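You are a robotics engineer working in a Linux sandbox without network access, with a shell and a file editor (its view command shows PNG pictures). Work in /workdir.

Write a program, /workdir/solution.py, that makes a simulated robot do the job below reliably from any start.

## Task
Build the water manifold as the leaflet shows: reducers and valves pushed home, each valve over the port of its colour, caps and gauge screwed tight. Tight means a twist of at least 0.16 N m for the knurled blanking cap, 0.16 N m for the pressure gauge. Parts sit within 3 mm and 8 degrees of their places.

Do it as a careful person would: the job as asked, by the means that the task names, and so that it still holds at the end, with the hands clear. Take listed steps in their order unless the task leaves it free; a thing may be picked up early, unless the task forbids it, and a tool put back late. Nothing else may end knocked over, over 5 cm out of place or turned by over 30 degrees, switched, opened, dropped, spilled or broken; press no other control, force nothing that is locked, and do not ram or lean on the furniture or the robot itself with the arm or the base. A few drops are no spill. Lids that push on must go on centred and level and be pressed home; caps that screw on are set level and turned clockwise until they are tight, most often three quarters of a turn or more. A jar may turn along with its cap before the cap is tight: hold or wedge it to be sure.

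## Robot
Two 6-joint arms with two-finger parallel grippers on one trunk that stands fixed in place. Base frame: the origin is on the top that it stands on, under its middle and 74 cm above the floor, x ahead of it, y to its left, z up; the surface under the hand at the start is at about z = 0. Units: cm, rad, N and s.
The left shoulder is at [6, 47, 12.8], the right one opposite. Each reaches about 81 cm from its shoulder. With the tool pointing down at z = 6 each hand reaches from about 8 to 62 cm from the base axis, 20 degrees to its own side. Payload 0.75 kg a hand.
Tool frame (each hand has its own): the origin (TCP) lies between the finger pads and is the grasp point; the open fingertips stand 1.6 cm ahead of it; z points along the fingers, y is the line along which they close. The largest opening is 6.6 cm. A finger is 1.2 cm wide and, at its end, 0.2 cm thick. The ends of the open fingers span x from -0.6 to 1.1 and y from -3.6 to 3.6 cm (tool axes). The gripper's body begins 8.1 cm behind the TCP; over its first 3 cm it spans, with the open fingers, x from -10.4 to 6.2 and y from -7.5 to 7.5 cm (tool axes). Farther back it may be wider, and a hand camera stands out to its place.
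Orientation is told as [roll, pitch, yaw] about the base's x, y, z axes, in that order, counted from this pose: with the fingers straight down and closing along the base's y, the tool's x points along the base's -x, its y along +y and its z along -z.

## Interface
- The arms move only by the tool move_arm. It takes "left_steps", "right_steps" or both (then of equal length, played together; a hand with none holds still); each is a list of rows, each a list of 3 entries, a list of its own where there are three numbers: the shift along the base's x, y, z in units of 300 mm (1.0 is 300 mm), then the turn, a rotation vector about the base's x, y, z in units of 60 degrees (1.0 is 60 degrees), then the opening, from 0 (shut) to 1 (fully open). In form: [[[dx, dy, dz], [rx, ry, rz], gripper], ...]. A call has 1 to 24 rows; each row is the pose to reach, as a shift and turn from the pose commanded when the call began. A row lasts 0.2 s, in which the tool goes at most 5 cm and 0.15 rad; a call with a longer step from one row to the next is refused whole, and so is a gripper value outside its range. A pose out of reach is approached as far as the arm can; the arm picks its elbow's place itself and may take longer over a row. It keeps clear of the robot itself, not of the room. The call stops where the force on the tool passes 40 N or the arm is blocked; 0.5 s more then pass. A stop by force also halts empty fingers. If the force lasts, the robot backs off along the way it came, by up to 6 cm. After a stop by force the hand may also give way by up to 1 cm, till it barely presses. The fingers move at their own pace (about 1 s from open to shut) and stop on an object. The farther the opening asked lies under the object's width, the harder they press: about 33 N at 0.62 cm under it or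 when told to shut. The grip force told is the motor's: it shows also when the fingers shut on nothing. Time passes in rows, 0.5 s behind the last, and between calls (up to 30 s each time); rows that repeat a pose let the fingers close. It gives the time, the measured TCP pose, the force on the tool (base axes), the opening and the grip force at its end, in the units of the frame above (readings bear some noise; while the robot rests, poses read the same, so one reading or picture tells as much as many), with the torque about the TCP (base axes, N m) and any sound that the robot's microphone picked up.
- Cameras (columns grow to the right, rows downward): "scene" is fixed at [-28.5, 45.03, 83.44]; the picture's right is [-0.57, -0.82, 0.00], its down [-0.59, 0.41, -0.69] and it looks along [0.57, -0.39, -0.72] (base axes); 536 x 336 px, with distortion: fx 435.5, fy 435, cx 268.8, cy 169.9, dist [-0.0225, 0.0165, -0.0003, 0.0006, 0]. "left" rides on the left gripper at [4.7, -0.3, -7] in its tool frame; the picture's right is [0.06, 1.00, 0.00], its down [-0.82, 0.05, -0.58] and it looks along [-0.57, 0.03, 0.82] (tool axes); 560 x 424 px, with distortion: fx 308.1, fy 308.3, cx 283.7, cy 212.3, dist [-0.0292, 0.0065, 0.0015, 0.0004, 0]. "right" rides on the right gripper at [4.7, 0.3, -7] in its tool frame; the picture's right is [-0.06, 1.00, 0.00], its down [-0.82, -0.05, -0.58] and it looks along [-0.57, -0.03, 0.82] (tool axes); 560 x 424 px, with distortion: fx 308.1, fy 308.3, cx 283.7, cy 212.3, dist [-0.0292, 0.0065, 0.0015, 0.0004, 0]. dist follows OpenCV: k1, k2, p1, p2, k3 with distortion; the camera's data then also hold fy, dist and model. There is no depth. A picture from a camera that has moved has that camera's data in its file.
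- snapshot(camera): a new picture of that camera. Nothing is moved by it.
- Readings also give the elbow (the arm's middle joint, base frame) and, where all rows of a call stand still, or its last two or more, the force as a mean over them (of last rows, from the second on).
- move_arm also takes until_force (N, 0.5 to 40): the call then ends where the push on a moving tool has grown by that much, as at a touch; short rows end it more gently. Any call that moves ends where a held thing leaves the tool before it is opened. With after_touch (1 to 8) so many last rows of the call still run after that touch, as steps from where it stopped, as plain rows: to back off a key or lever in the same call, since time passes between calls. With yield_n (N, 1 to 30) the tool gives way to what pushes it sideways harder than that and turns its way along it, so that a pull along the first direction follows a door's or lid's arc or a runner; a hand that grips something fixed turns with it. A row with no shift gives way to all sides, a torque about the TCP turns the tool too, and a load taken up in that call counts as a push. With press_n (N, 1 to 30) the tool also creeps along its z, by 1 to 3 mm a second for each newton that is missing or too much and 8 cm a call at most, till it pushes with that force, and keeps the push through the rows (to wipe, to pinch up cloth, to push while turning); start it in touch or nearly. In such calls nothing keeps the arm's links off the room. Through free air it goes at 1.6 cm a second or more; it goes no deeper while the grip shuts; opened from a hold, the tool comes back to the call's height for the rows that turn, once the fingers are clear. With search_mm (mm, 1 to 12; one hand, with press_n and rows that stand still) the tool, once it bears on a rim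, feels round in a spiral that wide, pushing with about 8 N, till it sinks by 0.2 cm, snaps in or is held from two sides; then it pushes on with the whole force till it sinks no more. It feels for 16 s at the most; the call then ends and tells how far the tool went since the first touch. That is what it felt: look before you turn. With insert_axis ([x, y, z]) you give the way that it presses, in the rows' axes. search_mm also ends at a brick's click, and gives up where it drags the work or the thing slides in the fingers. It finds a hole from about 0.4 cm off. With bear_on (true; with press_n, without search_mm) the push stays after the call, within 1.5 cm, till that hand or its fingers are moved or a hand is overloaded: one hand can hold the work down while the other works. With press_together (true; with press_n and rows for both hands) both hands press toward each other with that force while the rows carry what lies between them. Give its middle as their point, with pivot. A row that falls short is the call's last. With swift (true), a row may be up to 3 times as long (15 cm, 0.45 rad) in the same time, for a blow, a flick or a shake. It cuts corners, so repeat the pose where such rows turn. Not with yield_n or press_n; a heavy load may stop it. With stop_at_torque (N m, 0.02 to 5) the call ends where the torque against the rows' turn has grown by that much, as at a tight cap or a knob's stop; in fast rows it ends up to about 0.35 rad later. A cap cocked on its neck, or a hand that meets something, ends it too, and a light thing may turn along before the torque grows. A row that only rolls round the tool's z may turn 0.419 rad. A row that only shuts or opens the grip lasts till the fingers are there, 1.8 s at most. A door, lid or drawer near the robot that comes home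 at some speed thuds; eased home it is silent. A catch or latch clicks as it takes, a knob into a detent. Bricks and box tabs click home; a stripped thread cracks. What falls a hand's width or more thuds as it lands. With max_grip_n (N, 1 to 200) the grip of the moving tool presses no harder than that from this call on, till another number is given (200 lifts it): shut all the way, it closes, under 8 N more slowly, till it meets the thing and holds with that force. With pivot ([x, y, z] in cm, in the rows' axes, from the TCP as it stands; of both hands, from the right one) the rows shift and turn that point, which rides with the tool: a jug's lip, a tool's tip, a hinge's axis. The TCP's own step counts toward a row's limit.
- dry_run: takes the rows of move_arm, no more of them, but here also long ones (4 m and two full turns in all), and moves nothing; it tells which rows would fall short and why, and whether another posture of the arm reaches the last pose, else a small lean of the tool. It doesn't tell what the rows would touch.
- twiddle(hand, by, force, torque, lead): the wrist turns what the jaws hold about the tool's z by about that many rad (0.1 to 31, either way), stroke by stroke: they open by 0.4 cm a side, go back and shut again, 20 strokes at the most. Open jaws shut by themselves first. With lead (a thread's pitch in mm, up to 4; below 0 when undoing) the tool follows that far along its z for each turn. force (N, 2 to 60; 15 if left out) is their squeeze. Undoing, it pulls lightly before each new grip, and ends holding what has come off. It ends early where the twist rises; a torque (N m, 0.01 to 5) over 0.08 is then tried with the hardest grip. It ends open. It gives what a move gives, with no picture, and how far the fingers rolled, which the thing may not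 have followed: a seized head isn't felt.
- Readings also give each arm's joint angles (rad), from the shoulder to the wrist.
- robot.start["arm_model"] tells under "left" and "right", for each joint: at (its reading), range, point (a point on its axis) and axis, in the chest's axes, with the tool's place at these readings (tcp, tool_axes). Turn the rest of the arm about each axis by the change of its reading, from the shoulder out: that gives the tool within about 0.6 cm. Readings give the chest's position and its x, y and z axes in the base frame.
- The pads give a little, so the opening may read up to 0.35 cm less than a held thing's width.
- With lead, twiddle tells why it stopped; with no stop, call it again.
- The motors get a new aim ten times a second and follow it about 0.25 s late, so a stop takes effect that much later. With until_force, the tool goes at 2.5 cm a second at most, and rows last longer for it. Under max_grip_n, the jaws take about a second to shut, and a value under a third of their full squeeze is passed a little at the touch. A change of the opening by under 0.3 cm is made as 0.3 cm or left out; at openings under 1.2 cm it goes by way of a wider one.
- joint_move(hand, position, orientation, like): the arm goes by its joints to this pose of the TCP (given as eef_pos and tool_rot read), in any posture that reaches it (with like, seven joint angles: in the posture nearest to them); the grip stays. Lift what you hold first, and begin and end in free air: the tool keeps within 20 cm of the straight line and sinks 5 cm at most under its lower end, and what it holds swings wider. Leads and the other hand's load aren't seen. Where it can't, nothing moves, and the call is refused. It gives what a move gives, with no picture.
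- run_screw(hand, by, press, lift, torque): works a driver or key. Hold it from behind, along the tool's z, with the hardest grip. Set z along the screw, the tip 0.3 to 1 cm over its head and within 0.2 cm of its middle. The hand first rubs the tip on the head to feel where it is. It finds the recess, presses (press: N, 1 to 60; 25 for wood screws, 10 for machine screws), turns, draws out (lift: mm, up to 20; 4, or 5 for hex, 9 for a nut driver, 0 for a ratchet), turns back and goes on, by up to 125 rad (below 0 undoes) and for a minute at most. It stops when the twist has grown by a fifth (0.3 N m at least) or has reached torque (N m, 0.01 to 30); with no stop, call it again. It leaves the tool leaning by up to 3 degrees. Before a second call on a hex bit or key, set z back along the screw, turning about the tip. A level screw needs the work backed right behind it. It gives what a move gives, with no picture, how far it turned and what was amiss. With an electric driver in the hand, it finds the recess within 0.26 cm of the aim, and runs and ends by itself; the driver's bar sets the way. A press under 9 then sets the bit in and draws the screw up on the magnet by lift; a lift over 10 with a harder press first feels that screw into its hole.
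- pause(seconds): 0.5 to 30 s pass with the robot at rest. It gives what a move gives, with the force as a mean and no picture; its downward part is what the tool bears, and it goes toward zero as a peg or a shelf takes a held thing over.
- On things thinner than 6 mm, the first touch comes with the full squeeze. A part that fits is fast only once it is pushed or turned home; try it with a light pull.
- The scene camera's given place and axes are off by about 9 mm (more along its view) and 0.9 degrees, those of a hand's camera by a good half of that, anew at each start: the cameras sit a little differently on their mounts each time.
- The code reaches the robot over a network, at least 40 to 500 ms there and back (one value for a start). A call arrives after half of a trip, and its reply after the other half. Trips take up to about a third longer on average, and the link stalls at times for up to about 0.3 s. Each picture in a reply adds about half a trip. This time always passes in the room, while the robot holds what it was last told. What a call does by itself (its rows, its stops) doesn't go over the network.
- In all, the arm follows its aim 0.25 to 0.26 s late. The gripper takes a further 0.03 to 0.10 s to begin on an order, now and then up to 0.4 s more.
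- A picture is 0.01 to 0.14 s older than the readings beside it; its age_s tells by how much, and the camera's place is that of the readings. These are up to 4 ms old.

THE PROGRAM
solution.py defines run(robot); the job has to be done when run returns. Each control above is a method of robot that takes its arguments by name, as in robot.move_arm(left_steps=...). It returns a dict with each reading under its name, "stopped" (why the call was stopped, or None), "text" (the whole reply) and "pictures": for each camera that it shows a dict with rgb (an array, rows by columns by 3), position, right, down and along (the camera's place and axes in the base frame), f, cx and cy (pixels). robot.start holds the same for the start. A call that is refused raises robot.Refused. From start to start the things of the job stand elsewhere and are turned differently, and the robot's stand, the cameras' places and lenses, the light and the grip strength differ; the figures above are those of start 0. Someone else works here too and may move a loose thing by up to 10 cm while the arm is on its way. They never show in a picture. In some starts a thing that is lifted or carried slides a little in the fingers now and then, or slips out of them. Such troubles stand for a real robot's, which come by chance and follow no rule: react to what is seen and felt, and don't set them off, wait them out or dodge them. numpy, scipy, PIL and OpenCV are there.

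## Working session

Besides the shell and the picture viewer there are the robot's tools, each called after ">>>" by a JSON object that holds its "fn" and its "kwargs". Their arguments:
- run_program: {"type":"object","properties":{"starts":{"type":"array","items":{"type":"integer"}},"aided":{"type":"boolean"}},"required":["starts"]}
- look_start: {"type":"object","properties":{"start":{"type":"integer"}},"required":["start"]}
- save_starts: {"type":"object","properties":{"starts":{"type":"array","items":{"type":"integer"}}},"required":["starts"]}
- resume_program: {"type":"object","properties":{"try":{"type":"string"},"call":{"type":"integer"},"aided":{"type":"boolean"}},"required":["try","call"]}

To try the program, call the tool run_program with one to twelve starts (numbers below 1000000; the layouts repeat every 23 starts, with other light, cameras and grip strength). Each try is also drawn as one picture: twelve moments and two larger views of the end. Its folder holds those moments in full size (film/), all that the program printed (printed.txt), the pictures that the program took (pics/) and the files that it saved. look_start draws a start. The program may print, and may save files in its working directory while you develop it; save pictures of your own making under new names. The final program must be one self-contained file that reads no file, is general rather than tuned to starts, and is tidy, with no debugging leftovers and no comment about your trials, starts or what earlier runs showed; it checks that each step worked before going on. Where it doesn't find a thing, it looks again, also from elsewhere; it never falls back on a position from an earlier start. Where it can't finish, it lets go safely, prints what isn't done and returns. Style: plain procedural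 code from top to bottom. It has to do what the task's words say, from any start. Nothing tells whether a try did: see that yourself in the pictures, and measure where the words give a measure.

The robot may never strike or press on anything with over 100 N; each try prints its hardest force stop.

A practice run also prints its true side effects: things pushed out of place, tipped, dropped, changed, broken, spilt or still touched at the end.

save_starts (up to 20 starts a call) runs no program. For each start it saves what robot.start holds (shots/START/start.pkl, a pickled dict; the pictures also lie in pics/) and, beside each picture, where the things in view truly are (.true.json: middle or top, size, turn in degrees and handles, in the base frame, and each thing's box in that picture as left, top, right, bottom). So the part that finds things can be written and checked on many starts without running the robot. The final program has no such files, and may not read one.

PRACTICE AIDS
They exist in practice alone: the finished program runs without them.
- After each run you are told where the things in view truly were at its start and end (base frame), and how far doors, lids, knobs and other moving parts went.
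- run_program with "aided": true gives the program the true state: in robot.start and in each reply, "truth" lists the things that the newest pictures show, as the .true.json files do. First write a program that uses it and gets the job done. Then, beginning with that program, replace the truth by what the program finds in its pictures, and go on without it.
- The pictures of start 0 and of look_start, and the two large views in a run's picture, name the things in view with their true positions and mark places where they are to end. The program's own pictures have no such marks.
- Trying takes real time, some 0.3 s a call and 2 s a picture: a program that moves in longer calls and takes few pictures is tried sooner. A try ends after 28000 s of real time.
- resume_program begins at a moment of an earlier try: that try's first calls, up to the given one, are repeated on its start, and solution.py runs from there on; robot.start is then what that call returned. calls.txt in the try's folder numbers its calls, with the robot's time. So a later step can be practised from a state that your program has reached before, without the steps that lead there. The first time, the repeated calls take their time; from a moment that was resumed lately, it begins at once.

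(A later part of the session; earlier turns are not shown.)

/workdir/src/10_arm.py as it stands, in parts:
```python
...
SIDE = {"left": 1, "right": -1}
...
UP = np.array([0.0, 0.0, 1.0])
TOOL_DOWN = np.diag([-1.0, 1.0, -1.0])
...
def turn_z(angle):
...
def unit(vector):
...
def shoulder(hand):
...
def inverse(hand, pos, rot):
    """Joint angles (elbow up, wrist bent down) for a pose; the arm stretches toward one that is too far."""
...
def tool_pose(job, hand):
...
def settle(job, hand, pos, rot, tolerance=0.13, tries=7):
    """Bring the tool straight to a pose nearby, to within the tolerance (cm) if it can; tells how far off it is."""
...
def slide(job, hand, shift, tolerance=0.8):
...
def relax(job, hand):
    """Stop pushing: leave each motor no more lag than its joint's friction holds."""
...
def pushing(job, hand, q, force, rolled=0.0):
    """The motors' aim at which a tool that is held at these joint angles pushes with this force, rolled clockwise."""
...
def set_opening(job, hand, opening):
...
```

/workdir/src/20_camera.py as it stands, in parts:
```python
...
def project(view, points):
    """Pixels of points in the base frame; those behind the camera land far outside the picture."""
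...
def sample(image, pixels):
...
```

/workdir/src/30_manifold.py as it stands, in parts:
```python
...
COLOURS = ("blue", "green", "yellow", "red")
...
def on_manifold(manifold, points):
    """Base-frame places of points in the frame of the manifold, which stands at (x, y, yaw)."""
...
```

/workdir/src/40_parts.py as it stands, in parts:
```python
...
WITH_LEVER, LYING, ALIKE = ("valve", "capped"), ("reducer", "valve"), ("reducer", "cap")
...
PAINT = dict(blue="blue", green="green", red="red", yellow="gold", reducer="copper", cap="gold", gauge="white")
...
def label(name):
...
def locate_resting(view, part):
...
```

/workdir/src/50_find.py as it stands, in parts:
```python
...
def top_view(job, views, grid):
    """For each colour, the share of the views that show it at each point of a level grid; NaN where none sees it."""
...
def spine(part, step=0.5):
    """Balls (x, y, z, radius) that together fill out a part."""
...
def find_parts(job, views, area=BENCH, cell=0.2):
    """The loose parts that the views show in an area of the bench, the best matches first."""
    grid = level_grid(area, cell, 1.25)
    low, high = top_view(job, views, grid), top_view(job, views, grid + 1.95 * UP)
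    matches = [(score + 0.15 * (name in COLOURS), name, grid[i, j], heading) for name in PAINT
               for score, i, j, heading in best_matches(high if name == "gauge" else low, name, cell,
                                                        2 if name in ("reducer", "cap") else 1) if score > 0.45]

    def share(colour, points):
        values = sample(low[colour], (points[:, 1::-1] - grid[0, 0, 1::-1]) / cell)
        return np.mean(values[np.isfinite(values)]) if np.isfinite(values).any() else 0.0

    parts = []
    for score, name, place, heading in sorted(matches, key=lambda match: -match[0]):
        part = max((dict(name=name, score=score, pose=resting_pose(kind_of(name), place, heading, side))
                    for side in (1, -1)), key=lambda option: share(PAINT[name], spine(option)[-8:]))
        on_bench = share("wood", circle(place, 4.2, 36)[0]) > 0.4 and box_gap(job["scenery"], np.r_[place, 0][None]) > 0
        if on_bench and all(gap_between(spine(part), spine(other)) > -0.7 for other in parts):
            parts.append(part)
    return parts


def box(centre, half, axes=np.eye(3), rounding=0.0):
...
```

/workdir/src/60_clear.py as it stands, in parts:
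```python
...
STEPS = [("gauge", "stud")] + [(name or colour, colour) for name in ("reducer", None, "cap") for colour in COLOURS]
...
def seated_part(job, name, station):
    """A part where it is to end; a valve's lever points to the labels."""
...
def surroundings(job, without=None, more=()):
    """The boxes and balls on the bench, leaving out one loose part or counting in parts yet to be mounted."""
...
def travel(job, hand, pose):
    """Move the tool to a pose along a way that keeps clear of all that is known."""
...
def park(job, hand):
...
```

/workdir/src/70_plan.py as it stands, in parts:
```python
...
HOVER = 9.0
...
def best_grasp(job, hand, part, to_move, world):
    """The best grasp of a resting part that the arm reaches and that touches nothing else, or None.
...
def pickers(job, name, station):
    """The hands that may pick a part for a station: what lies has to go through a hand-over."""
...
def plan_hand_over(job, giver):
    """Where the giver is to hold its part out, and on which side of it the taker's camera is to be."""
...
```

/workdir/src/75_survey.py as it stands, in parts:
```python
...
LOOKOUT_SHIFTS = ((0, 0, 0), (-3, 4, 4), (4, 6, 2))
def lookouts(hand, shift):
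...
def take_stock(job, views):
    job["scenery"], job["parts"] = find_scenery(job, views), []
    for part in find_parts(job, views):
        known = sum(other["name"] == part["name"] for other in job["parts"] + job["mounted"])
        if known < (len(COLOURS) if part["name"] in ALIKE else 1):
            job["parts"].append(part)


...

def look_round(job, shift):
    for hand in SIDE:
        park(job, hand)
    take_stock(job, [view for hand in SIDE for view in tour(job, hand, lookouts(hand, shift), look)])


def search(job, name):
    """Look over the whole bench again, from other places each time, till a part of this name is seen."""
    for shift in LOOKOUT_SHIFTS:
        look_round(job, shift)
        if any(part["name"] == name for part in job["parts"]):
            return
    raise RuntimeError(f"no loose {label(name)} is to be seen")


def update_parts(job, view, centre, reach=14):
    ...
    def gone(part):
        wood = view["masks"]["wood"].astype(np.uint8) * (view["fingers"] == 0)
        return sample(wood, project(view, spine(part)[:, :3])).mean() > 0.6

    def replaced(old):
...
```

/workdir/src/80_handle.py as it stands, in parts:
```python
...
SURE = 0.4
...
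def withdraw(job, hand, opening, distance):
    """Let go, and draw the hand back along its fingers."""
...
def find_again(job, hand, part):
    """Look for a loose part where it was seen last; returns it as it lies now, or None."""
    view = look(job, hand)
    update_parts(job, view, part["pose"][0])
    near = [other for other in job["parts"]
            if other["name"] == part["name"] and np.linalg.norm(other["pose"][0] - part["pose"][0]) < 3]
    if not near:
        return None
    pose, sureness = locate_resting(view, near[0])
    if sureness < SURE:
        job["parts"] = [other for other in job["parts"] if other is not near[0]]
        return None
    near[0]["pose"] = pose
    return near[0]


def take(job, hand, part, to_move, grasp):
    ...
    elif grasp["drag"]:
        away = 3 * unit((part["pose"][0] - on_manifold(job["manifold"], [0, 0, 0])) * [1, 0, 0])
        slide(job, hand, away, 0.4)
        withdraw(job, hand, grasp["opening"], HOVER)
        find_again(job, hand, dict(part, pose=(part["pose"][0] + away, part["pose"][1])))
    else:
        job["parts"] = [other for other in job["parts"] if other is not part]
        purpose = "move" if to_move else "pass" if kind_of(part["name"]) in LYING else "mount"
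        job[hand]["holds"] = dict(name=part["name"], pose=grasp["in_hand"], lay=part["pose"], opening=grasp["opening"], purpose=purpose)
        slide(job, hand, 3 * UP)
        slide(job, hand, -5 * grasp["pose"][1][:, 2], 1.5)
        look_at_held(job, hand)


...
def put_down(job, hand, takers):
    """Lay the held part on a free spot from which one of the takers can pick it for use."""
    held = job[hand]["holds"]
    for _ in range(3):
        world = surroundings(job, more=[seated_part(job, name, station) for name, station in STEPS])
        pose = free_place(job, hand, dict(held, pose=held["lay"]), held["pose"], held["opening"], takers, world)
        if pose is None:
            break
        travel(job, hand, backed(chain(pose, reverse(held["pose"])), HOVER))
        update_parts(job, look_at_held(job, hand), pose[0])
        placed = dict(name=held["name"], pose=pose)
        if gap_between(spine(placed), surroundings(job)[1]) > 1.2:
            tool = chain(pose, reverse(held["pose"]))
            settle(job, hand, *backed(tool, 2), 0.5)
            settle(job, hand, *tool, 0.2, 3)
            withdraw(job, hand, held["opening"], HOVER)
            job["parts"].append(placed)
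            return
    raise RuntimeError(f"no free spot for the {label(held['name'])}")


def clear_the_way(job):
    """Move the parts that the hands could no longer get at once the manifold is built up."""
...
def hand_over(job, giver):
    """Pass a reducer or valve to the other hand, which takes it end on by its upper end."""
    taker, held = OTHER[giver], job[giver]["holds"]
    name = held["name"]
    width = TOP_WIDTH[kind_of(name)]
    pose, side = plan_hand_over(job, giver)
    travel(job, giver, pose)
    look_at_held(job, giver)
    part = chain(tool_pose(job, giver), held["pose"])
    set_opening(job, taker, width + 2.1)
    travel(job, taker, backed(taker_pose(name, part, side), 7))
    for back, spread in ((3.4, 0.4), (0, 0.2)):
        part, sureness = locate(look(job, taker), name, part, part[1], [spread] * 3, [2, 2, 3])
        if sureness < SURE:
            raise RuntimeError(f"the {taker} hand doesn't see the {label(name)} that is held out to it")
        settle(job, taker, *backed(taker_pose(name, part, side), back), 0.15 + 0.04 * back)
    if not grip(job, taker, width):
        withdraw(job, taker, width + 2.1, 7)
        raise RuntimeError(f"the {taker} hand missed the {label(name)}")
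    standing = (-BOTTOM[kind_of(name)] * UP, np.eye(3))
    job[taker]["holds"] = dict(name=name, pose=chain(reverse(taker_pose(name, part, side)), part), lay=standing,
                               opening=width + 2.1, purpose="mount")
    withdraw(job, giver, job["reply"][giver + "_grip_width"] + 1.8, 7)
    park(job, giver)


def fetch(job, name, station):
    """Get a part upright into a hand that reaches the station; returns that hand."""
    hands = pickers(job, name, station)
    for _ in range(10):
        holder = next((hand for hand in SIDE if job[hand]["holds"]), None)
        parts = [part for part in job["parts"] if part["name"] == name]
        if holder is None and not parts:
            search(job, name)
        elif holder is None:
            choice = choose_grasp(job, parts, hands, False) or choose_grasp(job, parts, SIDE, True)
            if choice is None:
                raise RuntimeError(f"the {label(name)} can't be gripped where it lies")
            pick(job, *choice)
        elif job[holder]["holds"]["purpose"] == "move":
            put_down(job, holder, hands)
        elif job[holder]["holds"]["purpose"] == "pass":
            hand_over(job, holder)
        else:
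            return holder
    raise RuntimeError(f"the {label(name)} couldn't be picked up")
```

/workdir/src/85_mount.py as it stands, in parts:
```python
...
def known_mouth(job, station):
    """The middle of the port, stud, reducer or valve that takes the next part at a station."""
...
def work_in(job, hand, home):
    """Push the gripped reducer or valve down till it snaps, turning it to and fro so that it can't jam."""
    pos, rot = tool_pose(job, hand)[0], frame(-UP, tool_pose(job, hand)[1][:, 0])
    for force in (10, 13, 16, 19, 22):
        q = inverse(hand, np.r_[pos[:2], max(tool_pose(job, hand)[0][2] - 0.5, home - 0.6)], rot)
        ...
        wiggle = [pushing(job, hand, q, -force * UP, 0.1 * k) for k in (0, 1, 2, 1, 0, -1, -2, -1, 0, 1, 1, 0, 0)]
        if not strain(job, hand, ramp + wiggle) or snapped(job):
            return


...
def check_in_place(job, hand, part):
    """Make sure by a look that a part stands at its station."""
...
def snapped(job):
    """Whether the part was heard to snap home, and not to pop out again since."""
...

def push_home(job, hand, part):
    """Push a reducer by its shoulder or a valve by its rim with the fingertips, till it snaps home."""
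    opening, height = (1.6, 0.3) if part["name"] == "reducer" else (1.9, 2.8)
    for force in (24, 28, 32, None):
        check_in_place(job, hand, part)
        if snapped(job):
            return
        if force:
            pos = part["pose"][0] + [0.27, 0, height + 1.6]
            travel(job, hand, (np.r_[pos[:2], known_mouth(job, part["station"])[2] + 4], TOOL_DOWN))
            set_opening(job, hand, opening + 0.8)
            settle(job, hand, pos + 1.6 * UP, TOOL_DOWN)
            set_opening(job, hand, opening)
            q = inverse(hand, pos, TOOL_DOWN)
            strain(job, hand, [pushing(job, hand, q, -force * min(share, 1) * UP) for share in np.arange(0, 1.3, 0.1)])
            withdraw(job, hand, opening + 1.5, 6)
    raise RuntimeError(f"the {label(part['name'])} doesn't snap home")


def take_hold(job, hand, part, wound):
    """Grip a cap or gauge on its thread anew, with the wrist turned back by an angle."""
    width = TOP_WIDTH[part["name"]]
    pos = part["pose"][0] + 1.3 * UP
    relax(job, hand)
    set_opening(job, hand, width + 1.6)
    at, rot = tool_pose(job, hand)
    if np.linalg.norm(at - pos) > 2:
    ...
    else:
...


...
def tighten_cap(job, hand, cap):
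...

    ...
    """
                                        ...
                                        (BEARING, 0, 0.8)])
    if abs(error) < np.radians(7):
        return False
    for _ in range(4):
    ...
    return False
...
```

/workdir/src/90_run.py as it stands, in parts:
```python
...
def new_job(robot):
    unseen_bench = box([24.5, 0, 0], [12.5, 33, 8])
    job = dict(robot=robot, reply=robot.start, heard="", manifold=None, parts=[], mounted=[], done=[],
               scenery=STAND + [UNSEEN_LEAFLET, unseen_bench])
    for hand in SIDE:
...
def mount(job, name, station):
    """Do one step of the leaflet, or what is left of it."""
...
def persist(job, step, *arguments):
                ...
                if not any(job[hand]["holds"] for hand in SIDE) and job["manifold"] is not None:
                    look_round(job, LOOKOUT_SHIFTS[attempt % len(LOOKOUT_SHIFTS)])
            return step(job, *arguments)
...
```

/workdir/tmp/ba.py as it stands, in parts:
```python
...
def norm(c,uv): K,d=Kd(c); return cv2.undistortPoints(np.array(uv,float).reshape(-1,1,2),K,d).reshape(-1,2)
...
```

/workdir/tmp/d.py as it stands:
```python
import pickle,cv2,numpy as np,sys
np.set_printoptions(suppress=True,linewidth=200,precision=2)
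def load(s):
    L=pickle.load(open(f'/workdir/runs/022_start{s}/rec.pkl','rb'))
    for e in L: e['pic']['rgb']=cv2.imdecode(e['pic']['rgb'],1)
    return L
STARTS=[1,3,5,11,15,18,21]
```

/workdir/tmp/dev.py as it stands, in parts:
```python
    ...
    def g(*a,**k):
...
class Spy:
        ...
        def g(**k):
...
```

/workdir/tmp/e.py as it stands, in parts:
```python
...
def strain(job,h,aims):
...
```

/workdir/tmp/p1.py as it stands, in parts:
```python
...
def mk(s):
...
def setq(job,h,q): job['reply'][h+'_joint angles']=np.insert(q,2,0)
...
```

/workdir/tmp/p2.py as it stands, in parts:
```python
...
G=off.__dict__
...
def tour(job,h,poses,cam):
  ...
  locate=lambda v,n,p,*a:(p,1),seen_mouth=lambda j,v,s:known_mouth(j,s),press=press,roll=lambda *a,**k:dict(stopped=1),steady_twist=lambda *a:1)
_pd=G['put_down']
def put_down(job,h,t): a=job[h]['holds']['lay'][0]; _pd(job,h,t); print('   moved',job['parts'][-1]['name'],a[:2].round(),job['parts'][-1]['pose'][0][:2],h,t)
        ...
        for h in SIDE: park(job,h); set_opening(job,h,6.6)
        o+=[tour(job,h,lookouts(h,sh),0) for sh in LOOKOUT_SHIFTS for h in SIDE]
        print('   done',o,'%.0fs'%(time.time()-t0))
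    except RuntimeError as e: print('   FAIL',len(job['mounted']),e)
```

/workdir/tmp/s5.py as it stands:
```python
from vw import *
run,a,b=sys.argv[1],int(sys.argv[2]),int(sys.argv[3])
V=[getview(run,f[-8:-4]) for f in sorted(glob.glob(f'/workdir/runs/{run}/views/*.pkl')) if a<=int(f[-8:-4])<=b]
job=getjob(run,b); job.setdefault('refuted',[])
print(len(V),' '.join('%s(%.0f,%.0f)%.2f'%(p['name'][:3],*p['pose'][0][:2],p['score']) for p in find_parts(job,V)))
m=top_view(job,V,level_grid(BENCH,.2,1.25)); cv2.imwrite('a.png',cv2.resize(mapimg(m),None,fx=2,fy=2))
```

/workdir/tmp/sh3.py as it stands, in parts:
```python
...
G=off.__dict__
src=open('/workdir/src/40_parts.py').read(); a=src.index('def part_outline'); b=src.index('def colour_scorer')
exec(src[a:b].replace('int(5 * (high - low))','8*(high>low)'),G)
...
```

View /workdir/tmp/a.png

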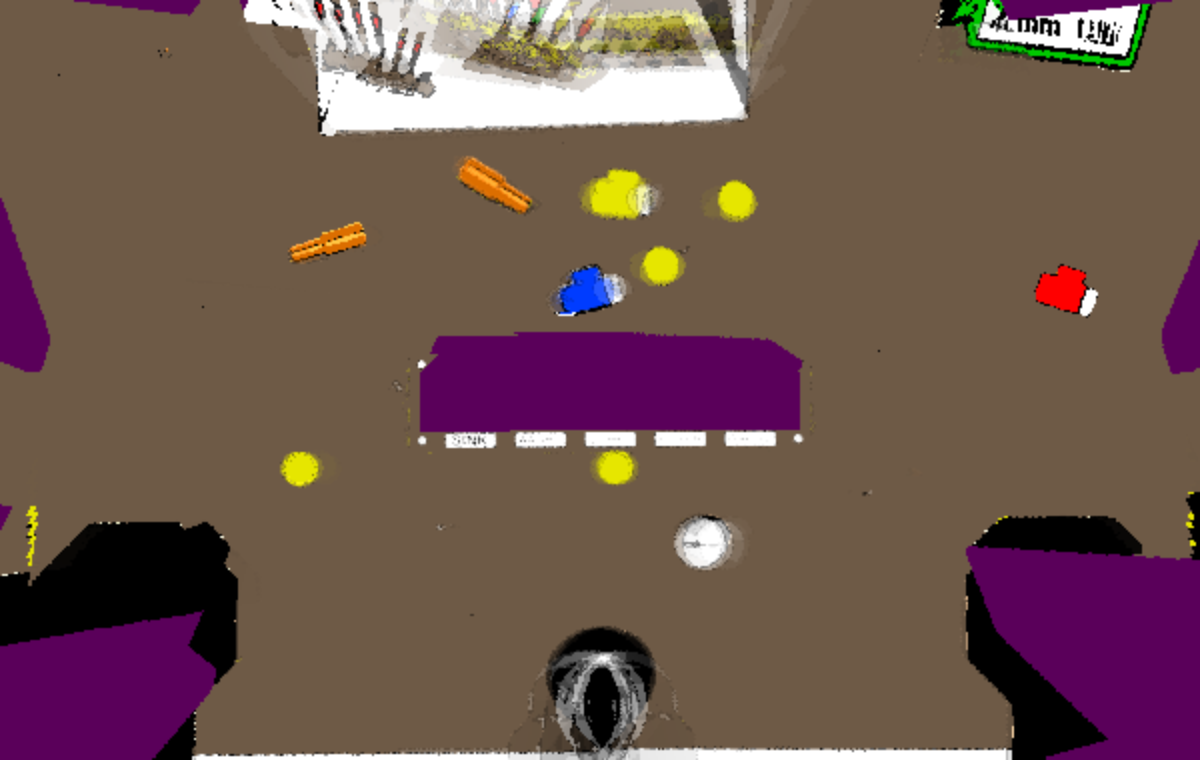

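```bash
cd /workdir
python - <<'E'
def sub(f,*pairs):
    p='/workdir/src/'+f; s=open(p).read()
    for a,b in zip(pairs[::2],pairs[1::2]):
        assert s.count(a)==1,(f,a,s.count(a)); s=s.replace(a,b)
    open(p,'w').write(s)
sub('50_find.py',
'''    low, high = top_view(job, views, grid), top_view(job, views, grid + 1.95 * UP)
''','''    low, high = top_view(job, views, grid), top_view(job, views, grid + 1.95 * UP)
    on_board = (grid - on_manifold(job["manifold"], [0, 0, 0])) @ turn_z(job["manifold"][2])
    low["white"][(abs(on_board[..., 0] + 3.8) < 1.1) & (abs(on_board[..., 1]) < 20)] = 0  # a label is no valve's neck
''',
'''    parts = []
    for score, name, place, heading in sorted(matches, key=lambda match: -match[0]):
''','''    def rank(match):
        return 0.3 * any(name == match[1] and np.linalg.norm(place - match[2]) < 2 for name, place in job["refuted"]) - match[0]

    parts = []
    for score, name, place, heading in sorted(matches, key=rank):
''',
'''    """The loose parts that the views show in an area of the bench, the best matches first."""''',
'''    """The loose parts that the views show in an area of the bench, the best matches first.

    A match that a close look has refuted before gives way to any other in its place.
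    """''')
sub('75_survey.py',
'''        if known < (len(COLOURS) if part["name"] in ALIKE else 1):''','''        if known < (len(COLOURS) if part["name"] in ALIKE else 1) or part["score"] > 0.62:''',
'''def look_round(job, shift):
    for hand in SIDE:
        park(job, hand)
''','''def look_round(job):
    """Look over the whole bench again, from other places than the last time."""
    job["rounds"] += 1
    shift = LOOKOUT_SHIFTS[job["rounds"] % len(LOOKOUT_SHIFTS)]
    for hand in SIDE:
        park(job, hand)
''',
'''    """Look over the whole bench again, from other places each time, till a part of this name is seen."""
    for shift in LOOKOUT_SHIFTS:
        look_round(job, shift)
''','''    for _ in LOOKOUT_SHIFTS:
        look_round(job)
''',
'''        wood = view["masks"]["wood"].astype(np.uint8) * (view["fingers"] == 0)
        return sample(wood, project(view, spine(part)[:, :3])).mean() > 0.6
''','''        paint = cv2.dilate(view["masks"][PAINT[part["name"]]].astype(np.uint8), np.ones((9, 9)))
        bare = view["masks"]["wood"] & (paint == 0) & (view["fingers"] == 0)
        return sample(bare.astype(np.uint8), project(view, spine(part)[:, :3])).mean() > 0.6
''')
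sub('80_handle.py',
'''    if not near:
        return None
    pose, sureness = locate_resting(view, near[0])
    if sureness < SURE:
        job["parts"] = [other for other in job["parts"] if other is not near[0]]
        return None
    near[0]["pose"] = pose
    return near[0]
''','''    for candidate in near:
        pose, sureness = locate_resting(view, candidate)
        if sureness > SURE:
            candidate["pose"] = pose
            return candidate
        job["parts"] = [other for other in job["parts"] if other is not candidate]
    job["refuted"].append((part["name"], part["pose"][0]))
    return None
''',
'''            settle(job, hand, *tool, 0.2, 3)
            withdraw(job, hand, held["opening"], HOVER)
            job["parts"].append(placed)
            return
''','''            down = settle(job, hand, *tool, 0.2, 2) < 0.45
            job["parts"].append(placed if down else dict(placed, name="cap"))
            if down:
                return withdraw(job, hand, held["opening"], HOVER)
            relax(job, hand)
            slide(job, hand, HOVER * UP)
''',
'''    pose, side = plan_hand_over(job, giver)
    travel(job, giver, pose)
''','''    held["purpose"] = "move" if held.get("offered", 0) >= 2 else "pass"
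    pose, side = plan_hand_over(job, giver)
    travel(job, giver, pose)
''')
sub('80_handle.py','''    held["purpose"] = "move" if held.get("offered", 0) >= 2 else "pass"
''','',
'''            job["parts"].append(placed if down else dict(placed, name="cap"))
            if down:
                return withdraw(job, hand, held["opening"], HOVER)
            relax(job, hand)
''','''            if down:
                job["parts"].append(placed)
                return withdraw(job, hand, held["opening"], HOVER)
            job["scenery"].append(box(pose[0], [2, 2, 1]))  # something unseen is in the way
            relax(job, hand)
''',
'''        elif job[holder]["holds"]["purpose"] == "move":
            put_down(job, holder, hands)
        elif job[holder]["holds"]["purpose"] == "pass":
            hand_over(job, holder)
''','''        elif job[holder]["holds"]["purpose"] == "move" or job[holder]["holds"]["offers"] == 2:
            put_down(job, holder, hands)
        elif job[holder]["holds"]["purpose"] == "pass":
            job[holder]["holds"]["offers"] += 1
            hand_over(job, holder)
''',
'''        job[hand]["holds"] = dict(name=part["name"], pose=grasp["in_hand"], lay=part["pose"], opening=grasp["opening"], purpose=purpose)
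''','''        job[hand]["holds"] = dict(name=part["name"], pose=grasp["in_hand"], lay=part["pose"], opening=grasp["opening"],
                                  purpose=purpose, offers=0)
''',
'''                               opening=width + 2.1, purpose="mount")''','''                               opening=width + 2.1, purpose="mount", offers=0)''')
sub('85_mount.py',
'''    for force in (10, 13, 16, 19, 22):''','''    for force in (13, 16, 19, 22):''',
'''        if not strain(job, hand, ramp + wiggle) or snapped(job):''','''        if not strain(job, hand, ramp + wiggle + ramp[:1]) or snapped(job):''',
'''    if abs(error) < np.radians(7):
        return False''','''    if -10 < np.degrees(error) < 25:
        return False''')
p='/workdir/src/85_mount.py'; s=open(p).read()
a=s.index('def push_home'); b=s.index('def take_hold')
s=s[:a]+'''def push_home(job, hand, part):
    """Push a reducer by its shoulder or a valve by its rim with the fingertips, unless it has snapped home already.

    One that has crept home without a sound is known by how low the fingertips get.
    """
    check_in_place(job, hand, part)
    if snapped(job):
        return
    opening, height = (1.6, 0.3) if part["name"] == "reducer" else (1.9, 2.8)
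    pos = part["pose"][0] + [0.27, 0, height + 1.6]
    travel(job, hand, (np.r_[pos[:2], known_mouth(job, part["station"])[2] + 4], TOOL_DOWN))
    set_opening(job, hand, opening + 0.8)
    settle(job, hand, pos + 1.6 * UP, TOOL_DOWN)
    set_opening(job, hand, opening)
    for force in (24, 28, 31):
        shares = (0, 0.2, 0.4, 0.6, 0.8, 0.9, 1, 1, 1, 1, 0.5)
        if not strain(job, hand, [pushing(job, hand, inverse(hand, pos, TOOL_DOWN), -force * k * UP) for k in shares]) or snapped(job):
            break
    home = snapped(job) or abs(tool_pose(job, hand)[0][2] - pos[2]) < 0.3
    withdraw(job, hand, opening + 1.5, 6)
    check_in_place(job, hand, part)
    if not home:
        raise RuntimeError(f"the {label(part['name'])} doesn't go home")


'''+s[b:]
open(p,'w').write(s)
sub('90_run.py','''look_round(job, LOOKOUT_SHIFTS[attempt % len(LOOKOUT_SHIFTS)])''','look_round(job)',
'''mounted=[], done=[],
''','''mounted=[], done=[], refuted=[], rounds=0,
''')
E
cd tmp; python s5.py 040_start0 276 310; cat p1.py | head -30
```

```text
14 red(38,-47)0.97 gau(14,-11)0.81 red(44,27)0.79 blu(38,1)0.76 cap(21,30)0.75 cap(21,-2)0.71 red(49,10)0.69 yel(48,-2)0.68 cap(48,-14)0.65 cap(42,-6)0.63
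from off import *
W=pickle.load(open('worlds23.pkl','rb'))
def mk(s):
    job=newjob(); job.update(W[s]); job['parts']=list(job['parts']); job['reply']={}
    for h in SIDE:
        job[h].update(opening=6.6,holds=None,seat=np.array([4.7,0,-7,0,0,0])); setq(job,h,inverse(h,np.array([22.,38*SIDE[h],27]),TOOL_DOWN)); job['reply'][h+'_grip_width']=6.6
    return job
def setq(job,h,q): job['reply'][h+'_joint angles']=np.insert(q,2,0)
if __name__=='__main__':
  for s in map(int,sys.argv[1:]):
    job=mk(s); t0=time.time(); stacks=[seated_part(job,n,st) for n,st in STEPS]
    print(s,job['manifold'].round(1),[''.join(h[0] for h in SIDE if reaches(job,h,n,st)) for n,st in STEPS])
    o=[]
    for p in job['parts']:
        c=[best_grasp(job,h,p,False,surroundings(job,p,stacks if p['name']!='gauge' else ())) for h in SIDE]
        t='%s(%d,%d) '%(p['name'][:3],*p['pose'][0][:2])+'/'.join('%.0f'%g['cost'] if g else '-' for g in c)
        if not any(g and g['cost']<16 for g in c):
            c=[best_grasp(job,h,p,True,surroundings(job,p)) for h in SIDE]; t+=' MOVE '+'/'.join('%.0f'%g['cost'] if g else '-' for g in c)
        o.append(t)
    print('   ',', '.join(o),'%.0fs'%(time.time()-t0))
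```

```bash
cd /workdir/tmp && python - <<'E'
s=open('p1.py').read()
s=s.replace("job['reply']={}","job['reply']={}; job.update(done=[],refuted=[],rounds=0,heard='')").replace("holds=None,seat","holds=None,missed=[],seat")
open('p1.py','w').write(s)
s=open('p2.py').read()
s=s.replace("_pd=G['put_down']","""def work_in(job,h,home): job['heard']='snap'
E=[0]
def lever_yaw(*a): E[0]+=1; return np.pi+(-.5,0)[E[0]%2==0],1
def turn_till_snug(job,h): return True
G.update(work_in=work_in,press=lambda *a,**k:None,strain=lambda *a:True,pushing=lambda j,h,q,*a:q,lever_yaw=lever_yaw,edge_scorer=lambda *a:None,best_guess=lambda *a:0,fit_outline=lambda *a:(np.zeros(3),1,1),turn_till_snug=turn_till_snug,nudge=lambda j,h,q:setq(j,h,q))
_pd=G['put_down']""")
s=s.replace("""        o+=[tour(job,h,lookouts(h,sh),0) for sh in LOOKOUT_SHIFTS for h in SIDE]
""","")
open('p2.py','w').write(s)
E
(timeout 560 python p2.py 0 1 2 3 4 5 6 7 8 9 10 11 > o0.txt 2>&1 &  timeout 560 python p2.py 12 13 14 15 16 17 18 19 20 21 22 > o1.txt 2>&1; wait); cat o0.txt o1.txt | sed -E 's/ +/ /g' | tr '\n' ';' | sed -E 's/;([0-9]+ \[)/\n\1/g; s/moved //g; s/\.//g; s/(left|right)/\U&/g; s/LEFT/L/g; s/RIGHT/R/g; s/'"'"'//g' | cut -c1-250
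```

```text
0 [275 -18 0 ]; cap [21 -2] [ 12 -28] R [L, R]; reducer [32 27] [14 2] L [R]; blue [39 1] [14 2] L [R]; red [ 38 -47] [14 2] R [L]; cap [ 12 -28] [14 2] R [L]; done [7, 7, 6, 6] 51s
1 [281 -14 -0 ]; yellow [20 -5] [ 6 -28] R [R, L]; reducer [ 8 31] [14 28] L [L, R]; gauge [36 18] [14 0] L [R]; reducer [45 14] [14 0] L [R]; reducer [14 28] [14 0] L [R]; red [ 41 -36] [14 0] R [L]; cap [42 3] [14 0] L [R]; FAIL 12 the cap cant be 
2 [272 08 0 ]; reducer [46 36] [12 -8] L [R]; reducer [39 27] [12 -8] L [R]; red [ 46 -15] [14 4] R [L]; done [7, 7, 6, 6] 32s
3 [288 -08 0 ]; green [21 3] [ 12 -18] R [R]; reducer [35 14] [ 6 28] L [L, R]; red [ 7 -28] [14 0] R [L]; done [7, 7, 6, 6] 50s
4 [28 75 0 ]; reducer [45 38] [12 -6] L [R]; reducer [10 28] [12 -6] L [R]; reducer [20 31] [12 -6] L [R]; blue [35 9] [12 -6] L [R]; green [45 5] [12 -6] L [R]; cap [ 40 -12] [14 0] R [L]; done [7, 7, 6, 6] 35s
5 [284 87 -0 ]; reducer [ 6 21] [10 -8] L [R]; reducer [35 43] [10 -8] L [R]; reducer [57 37] [10 -8] L [R]; cap [ 40 -30] [14 0] R [L]; done [7, 7, 6, 6] 32s
6 [25 -25 0 ]; reducer [17 8] [ 6 28] L [L, R]; reducer [19 15] [18 26] L [L, R]; gauge [39 12] [12 -6] L [R]; reducer [18 26] [12 -6] L [R]; green [43 2] [ 24 -34] R [R]; red [ 13 -30] [12 -6] R [L]; done [7, 7, 6, 6] 53s
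7 [28 -22 0 ]; gauge [43 2] [18 -4] L [R]; FAIL 2 the R arm doesnt reach [28 5 16]
8 [302 128 0 ]; reducer [42 39] [8 8] L [R]; reducer [39 48] [8 8] L [R]; reducer [39 20] [8 8] L [R]; blue [40 2] [8 8] L [R]; cap [ 22 -36] [14 0] R [L]; cap [ 21 -16] [14 0] R [L]; done [7, 7, 6, 6] 40s
9 [268 -18 0 ]; FAIL 2 the R arm doesnt reach [27 5 16]
10 [25 2 0]; green [ 17 -18] [ 6 -28] R [R]; reducer [10 33] [ 6 28] L [L, R]; reducer [ 6 28] [12 6] L [R]; reducer [31 48] [12 6] L [R]; red [ 3 -17] [12 6] R [L]; done [7, 7, 6, 6] 47s
11 [226 -57 -0 ]; yellow [ 38 -45] [36 0] R [L]; red [ 2 -22] [36 0] R [L]; done [7, 7, 6, 6] 31s
12 [28 32 0 ]; cap [ 6 30] [ 4 28] L [L, R]; blue [39 -0] [ 6 -28] R [R]; reducer [16 24] [14 0] L [R]; reducer [29 31] [14 0] L [R]; red [ 39 -10] [14 0] R [L]; cap [ 21 -22] [14 0] R [L]; done [7, 7, 6, 6] 47s
13 [275 95 0 ]; reducer [44 53] [14 6] L [R]; reducer [35 52] [14 6] L [R]; cap [ 35 -20] [14 0] R [L]; done [7, 7, 6, 6] 30s
14 [29 105 0 ]; blue [20 8] [10 8] L [R]; reducer [22 36] [16 30] L [L, R]; reducer [16 30] [10 -8] L [R]; reducer [49 31] [10 -8] L [R]; cap [ 13 -16] [14 0] R [L]; done [7, 7, 6, 6] 54s
15 [175 94 0 ]; cap [21 37] [30 18] L [L, R]; reducer [ 6 13] [30 2] L [R]; reducer [ 8 25] [30 2] L [R]; FAIL 4 the reducer cant be gripped where it lies
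16 [192 32 0 ]; cap [ 17 -33] [ 6 -28] R [L, R]; reducer [29 38] [32 2] L [R]; reducer [22 27] [32 2] L [R]; FAIL 4 the reducer cant be gripped where it lies
17 [242 4 0 ]; yellow [15 0] [ 22 -32] R [R, L]; cap [16 35] [ 6 28] L [L, R]; red [ 10 -32] [ 6 -28] R [R, L]; reducer [42 41] [10 8] L [R]; reducer [40 13] [10 8] L [R]; done [7, 7, 6, 6] 44s
18 [284 87 -0 ]; reducer [13 23] [10 8] L [R]; reducer [41 11] [10 8] L [R]; reducer [39 23] [10 8] L [R]; cap [ 32 -22] [14 0] R [L]; done [7, 7, 6, 6] 41s
19 [308 08 0 ]; FAIL 0 the gauge cant be gripped where it lies
20 [26 -02 0 ]; cap [48 5] [ 4 24] L [L, R]; reducer [11 31] [14 28] L [L, R]; reducer [14 28] [10 -8] L [R]; reducer [50 32] [10 -8] L [R]; FAIL 6 the green valve couldnt be picked up
21 [283 -07 0 ]; cap [ 16 -33] [ 6 -28] R [L, R]; reducer [29 27] [14 0] L [R]; reducer [40 40] [14 0] L [R]; blue [40 6] [14 0] L [R]; red [ 49 -29] [14 0] R [L]; done [7, 7, 6, 6] 40s
22 [27 -65 0 ]; green [ 9 -30] [ 6 -28] R [R, L]; reducer [19 33] [ 6 28] L [L, R]; reducer [33 3] [18 30] L [L, R]; gauge [38 13] [8 6] L [R]; yellow [ 32 -48] [14 8] R [L]; red [ 8 -13] [10 -8] R [L]; done [7, 7, 6, 6] 69s;
```

```bash
cd /workdir/tmp && cat > p5.py <<'E'
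import sys; S=sys.argv[1:]; sys.argv=sys.argv[:1]
exec(open('p2.py').read().split('for s in map')[0])
import traceback
for s in map(int,S):
    job=mk(s); print(s,job['manifold'].round(2))
    try:
        clear_the_way(job)
        for n,st in STEPS:
            if not any(p['name']==n for p in job['parts']): job['mounted'].append(seated_part(job,n,st)); continue
            mount(job,n,st)
    except RuntimeError as e:
        print('  FAIL',n,st,e,[f.name for f in traceback.extract_tb(e.__traceback__)][1:],pickers(job,n,st))
        for p in job['parts']:
            if p['name']==n:
                print('   ',p['pose'][0].round(1),p['pose'][1][:,2].round(2),[[(lambda g:g and (round(g['cost']),g['drag']))(best_grasp(job,h,p,m,surroundings(job,p))) for h in SIDE] for m in(False,True)])
        pickle.dump(job,open('fail%d.pkl'%s,'wb'))
E
(python p5.py 1 7 9 19 > o0.txt 2>&1 & python p5.py 15 16 20 > o1.txt 2>&1; wait); cat o0.txt o1.txt | grep -v moved | cut -c1-200
```

```text
1 [28.12 -1.4  -0.01]
  FAIL cap red the cap can't be gripped where it lies ['mount', 'fetch'] ['right']
    [ 18.6 -46.6   0.8] [0. 0. 1.] [[None, None], [None, None]]
7 [28.   -2.25  0.  ]
  FAIL reducer green the right arm doesn't reach [28.  5. 16.] ['mount', 'set_on', 'enter', 'travel'] ['right', 'left']
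    [46.3 23.6  1.1] [0.17 0.98 0.  ] [[(1, False), None], [(1, False), None]]
    [10.   9.6  1.1] [-0.31 -0.95  0.  ] [[(1, False), None], [(1, False), (3, False)]]
9 [26.75 -1.75  0.  ]
  FAIL reducer green the right arm doesn't reach [27.  5. 16.] ['mount', 'set_on', 'enter', 'travel'] ['right', 'left']
    [ 7.3 22.3  1.1] [-0.03 -1.    0.  ] [[(5, False), None], [(5, False), (9, False)]]
    [40.3 21.2  1.1] [ 0.56 -0.83  0.  ] [[(1, False), None], [(1, False), None]]
19 [30.75  0.75  0.  ]
  FAIL gauge stud the gauge can't be gripped where it lies ['mount', 'fetch'] ['right']
    [ 34.2 -14.3   1.6] [0. 0. 1.] [[None, None], [None, None]]
15 [17.53  9.43  0.01]
  FAIL reducer red the reducer can't be gripped where it lies ['mount', 'fetch'] ['right', 'left']
    [12.2 34.   1.1] [0.97 0.26 0.  ] [[None, None], [None, None]]
16 [19.25  3.25  0.  ]
  FAIL reducer red the reducer can't be gripped where it lies ['mount', 'fetch'] ['right', 'left']
    [14.3  6.4  1.1] [-0.34 -0.94  0.  ] [[None, None], [None, None]]
20 [26.   -0.25  0.  ]
  FAIL green green the green valve couldn't be picked up ['mount', 'fetch'] ['right']
    [19.5 -9.3  1.4] [-0.75  0.66  0.  ] [[None, None], [(52, True), (52, True)]]
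```

```bash
cd /workdir/tmp && cat mkworlds.py | head -30; python - <<'E'
from off import *
W=pickle.load(open('worlds23.pkl','rb'))
o=[]
for s in range(23):
    for p in W[s]['parts']:
        for h in SIDE:
            d=p['pose'][0]-shoulder(h); r=np.hypot(*d[:2])
            if r<19: o.append('%d %s %.1f ang%.0f'%(s,p['name'],r,np.degrees(np.arccos(abs(unit(d*[1,1,0])@p['pose'][1][:,2])))))
print('; '.join(o))
E
grep -v settle ../runs/037_start1/out.txt | tail -25 | cut -c1-200
```

```text
from off import *
import json
W={}
for s in range(23):
    T={}
    for k in (s,s+23):
      for f in glob.glob(f'../shots/{k}/pics/*.true.json'):
        if k!=s: continue
        for t in json.load(open(f))['things']: T[(t['name'],tuple(t['centre']))]=t
    st=pickle.load(open(f'../shots/{s}/start.pkl','rb')); pic=st['pictures']['scene']
    rgb=pic['rgb'].astype(np.float32)+1
    v=dict(rgb=rgb,eye=np.array(pic['position']),axes=np.c_[pic['right'],pic['down'],pic['along']],dist=np.array(pic['dist'],float),lens=np.array([[pic['f'],0,pic['cx']],[0,pic['fy'],pic['cy']],[0,0,1]]))
    # search manifold by colour of rings
    best=[]
    g=level_grid((14,34,-12,16),.25,RING_TOP-.3); sc=np.zeros(g.shape[:2])
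    l=np.log(cv2.GaussianBlur(rgb,(0,0),.5))
    feats=dict(blue=l[...,2]-l[...,0],green=l[...,1]-np.maximum(l[...,0],l[...,2]),red=l[...,0]-l[...,1]-.3)
    for c,f in feats.items():
        for p in circle([0,STATIONS[c],0],1.45,12)[0]: sc+=np.clip(sample(f.astype(np.float32),project(v,g+p)),-.1,.3)
    i,j=np.unravel_index(sc.argmax(),sc.shape); m=np.r_[g[i,j,:2],0]
    P=[dict(name=tname(t),pose=tpose(t),score=1) for t in T.values() if tkind(t)]
    sc_=list(STAND)
    for t in T.values():
        if t['name']=='leaflet':
            face=turn_z(np.radians(t['yaw']+90))@turn_y(np.radians(24)); foot=np.r_[t['centre'][:2],0]-turn_z(np.radians(t['yaw']+90))@[9.2,0,0]
            sc_.append(box(foot+face@[10,0,15],[10.4,21.7,15],face))
    W[s]=dict(parts=P,scenery=sc_,manifold=m)
    print(s,len(P),m,sc.max().round(1),[t['name'] for t in T.values() if not tkind(t)])
old=pickle.load(open('worlds.pkl','rb'))
for s in old: print(s,old[s]['manifold'],W[s]['manifold']); W[s]=dict(old[s],parts=[p for p in old[s]['parts'] if p['score']>.5])
1 cap 12.6 ang90; 1 reducer 16.1 ang81; 6 red 18.7 ang48; 10 reducer 15.0 ang62; 12 cap 16.7 ang90; 13 reducer 16.0 ang13; 15 reducer 14.4 ang80; 15 cap 18.1 ang90; 16 cap 18.1 ang90; 17 cap 15.9 ang90; 17 reducer 17.0 ang36; 17 red 15.4 ang10; 20 reducer 16.8 ang14; 21 cap 17.8 ang90; 22 green 17.7 ang70
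   2    3.9 182.7530553340912
```

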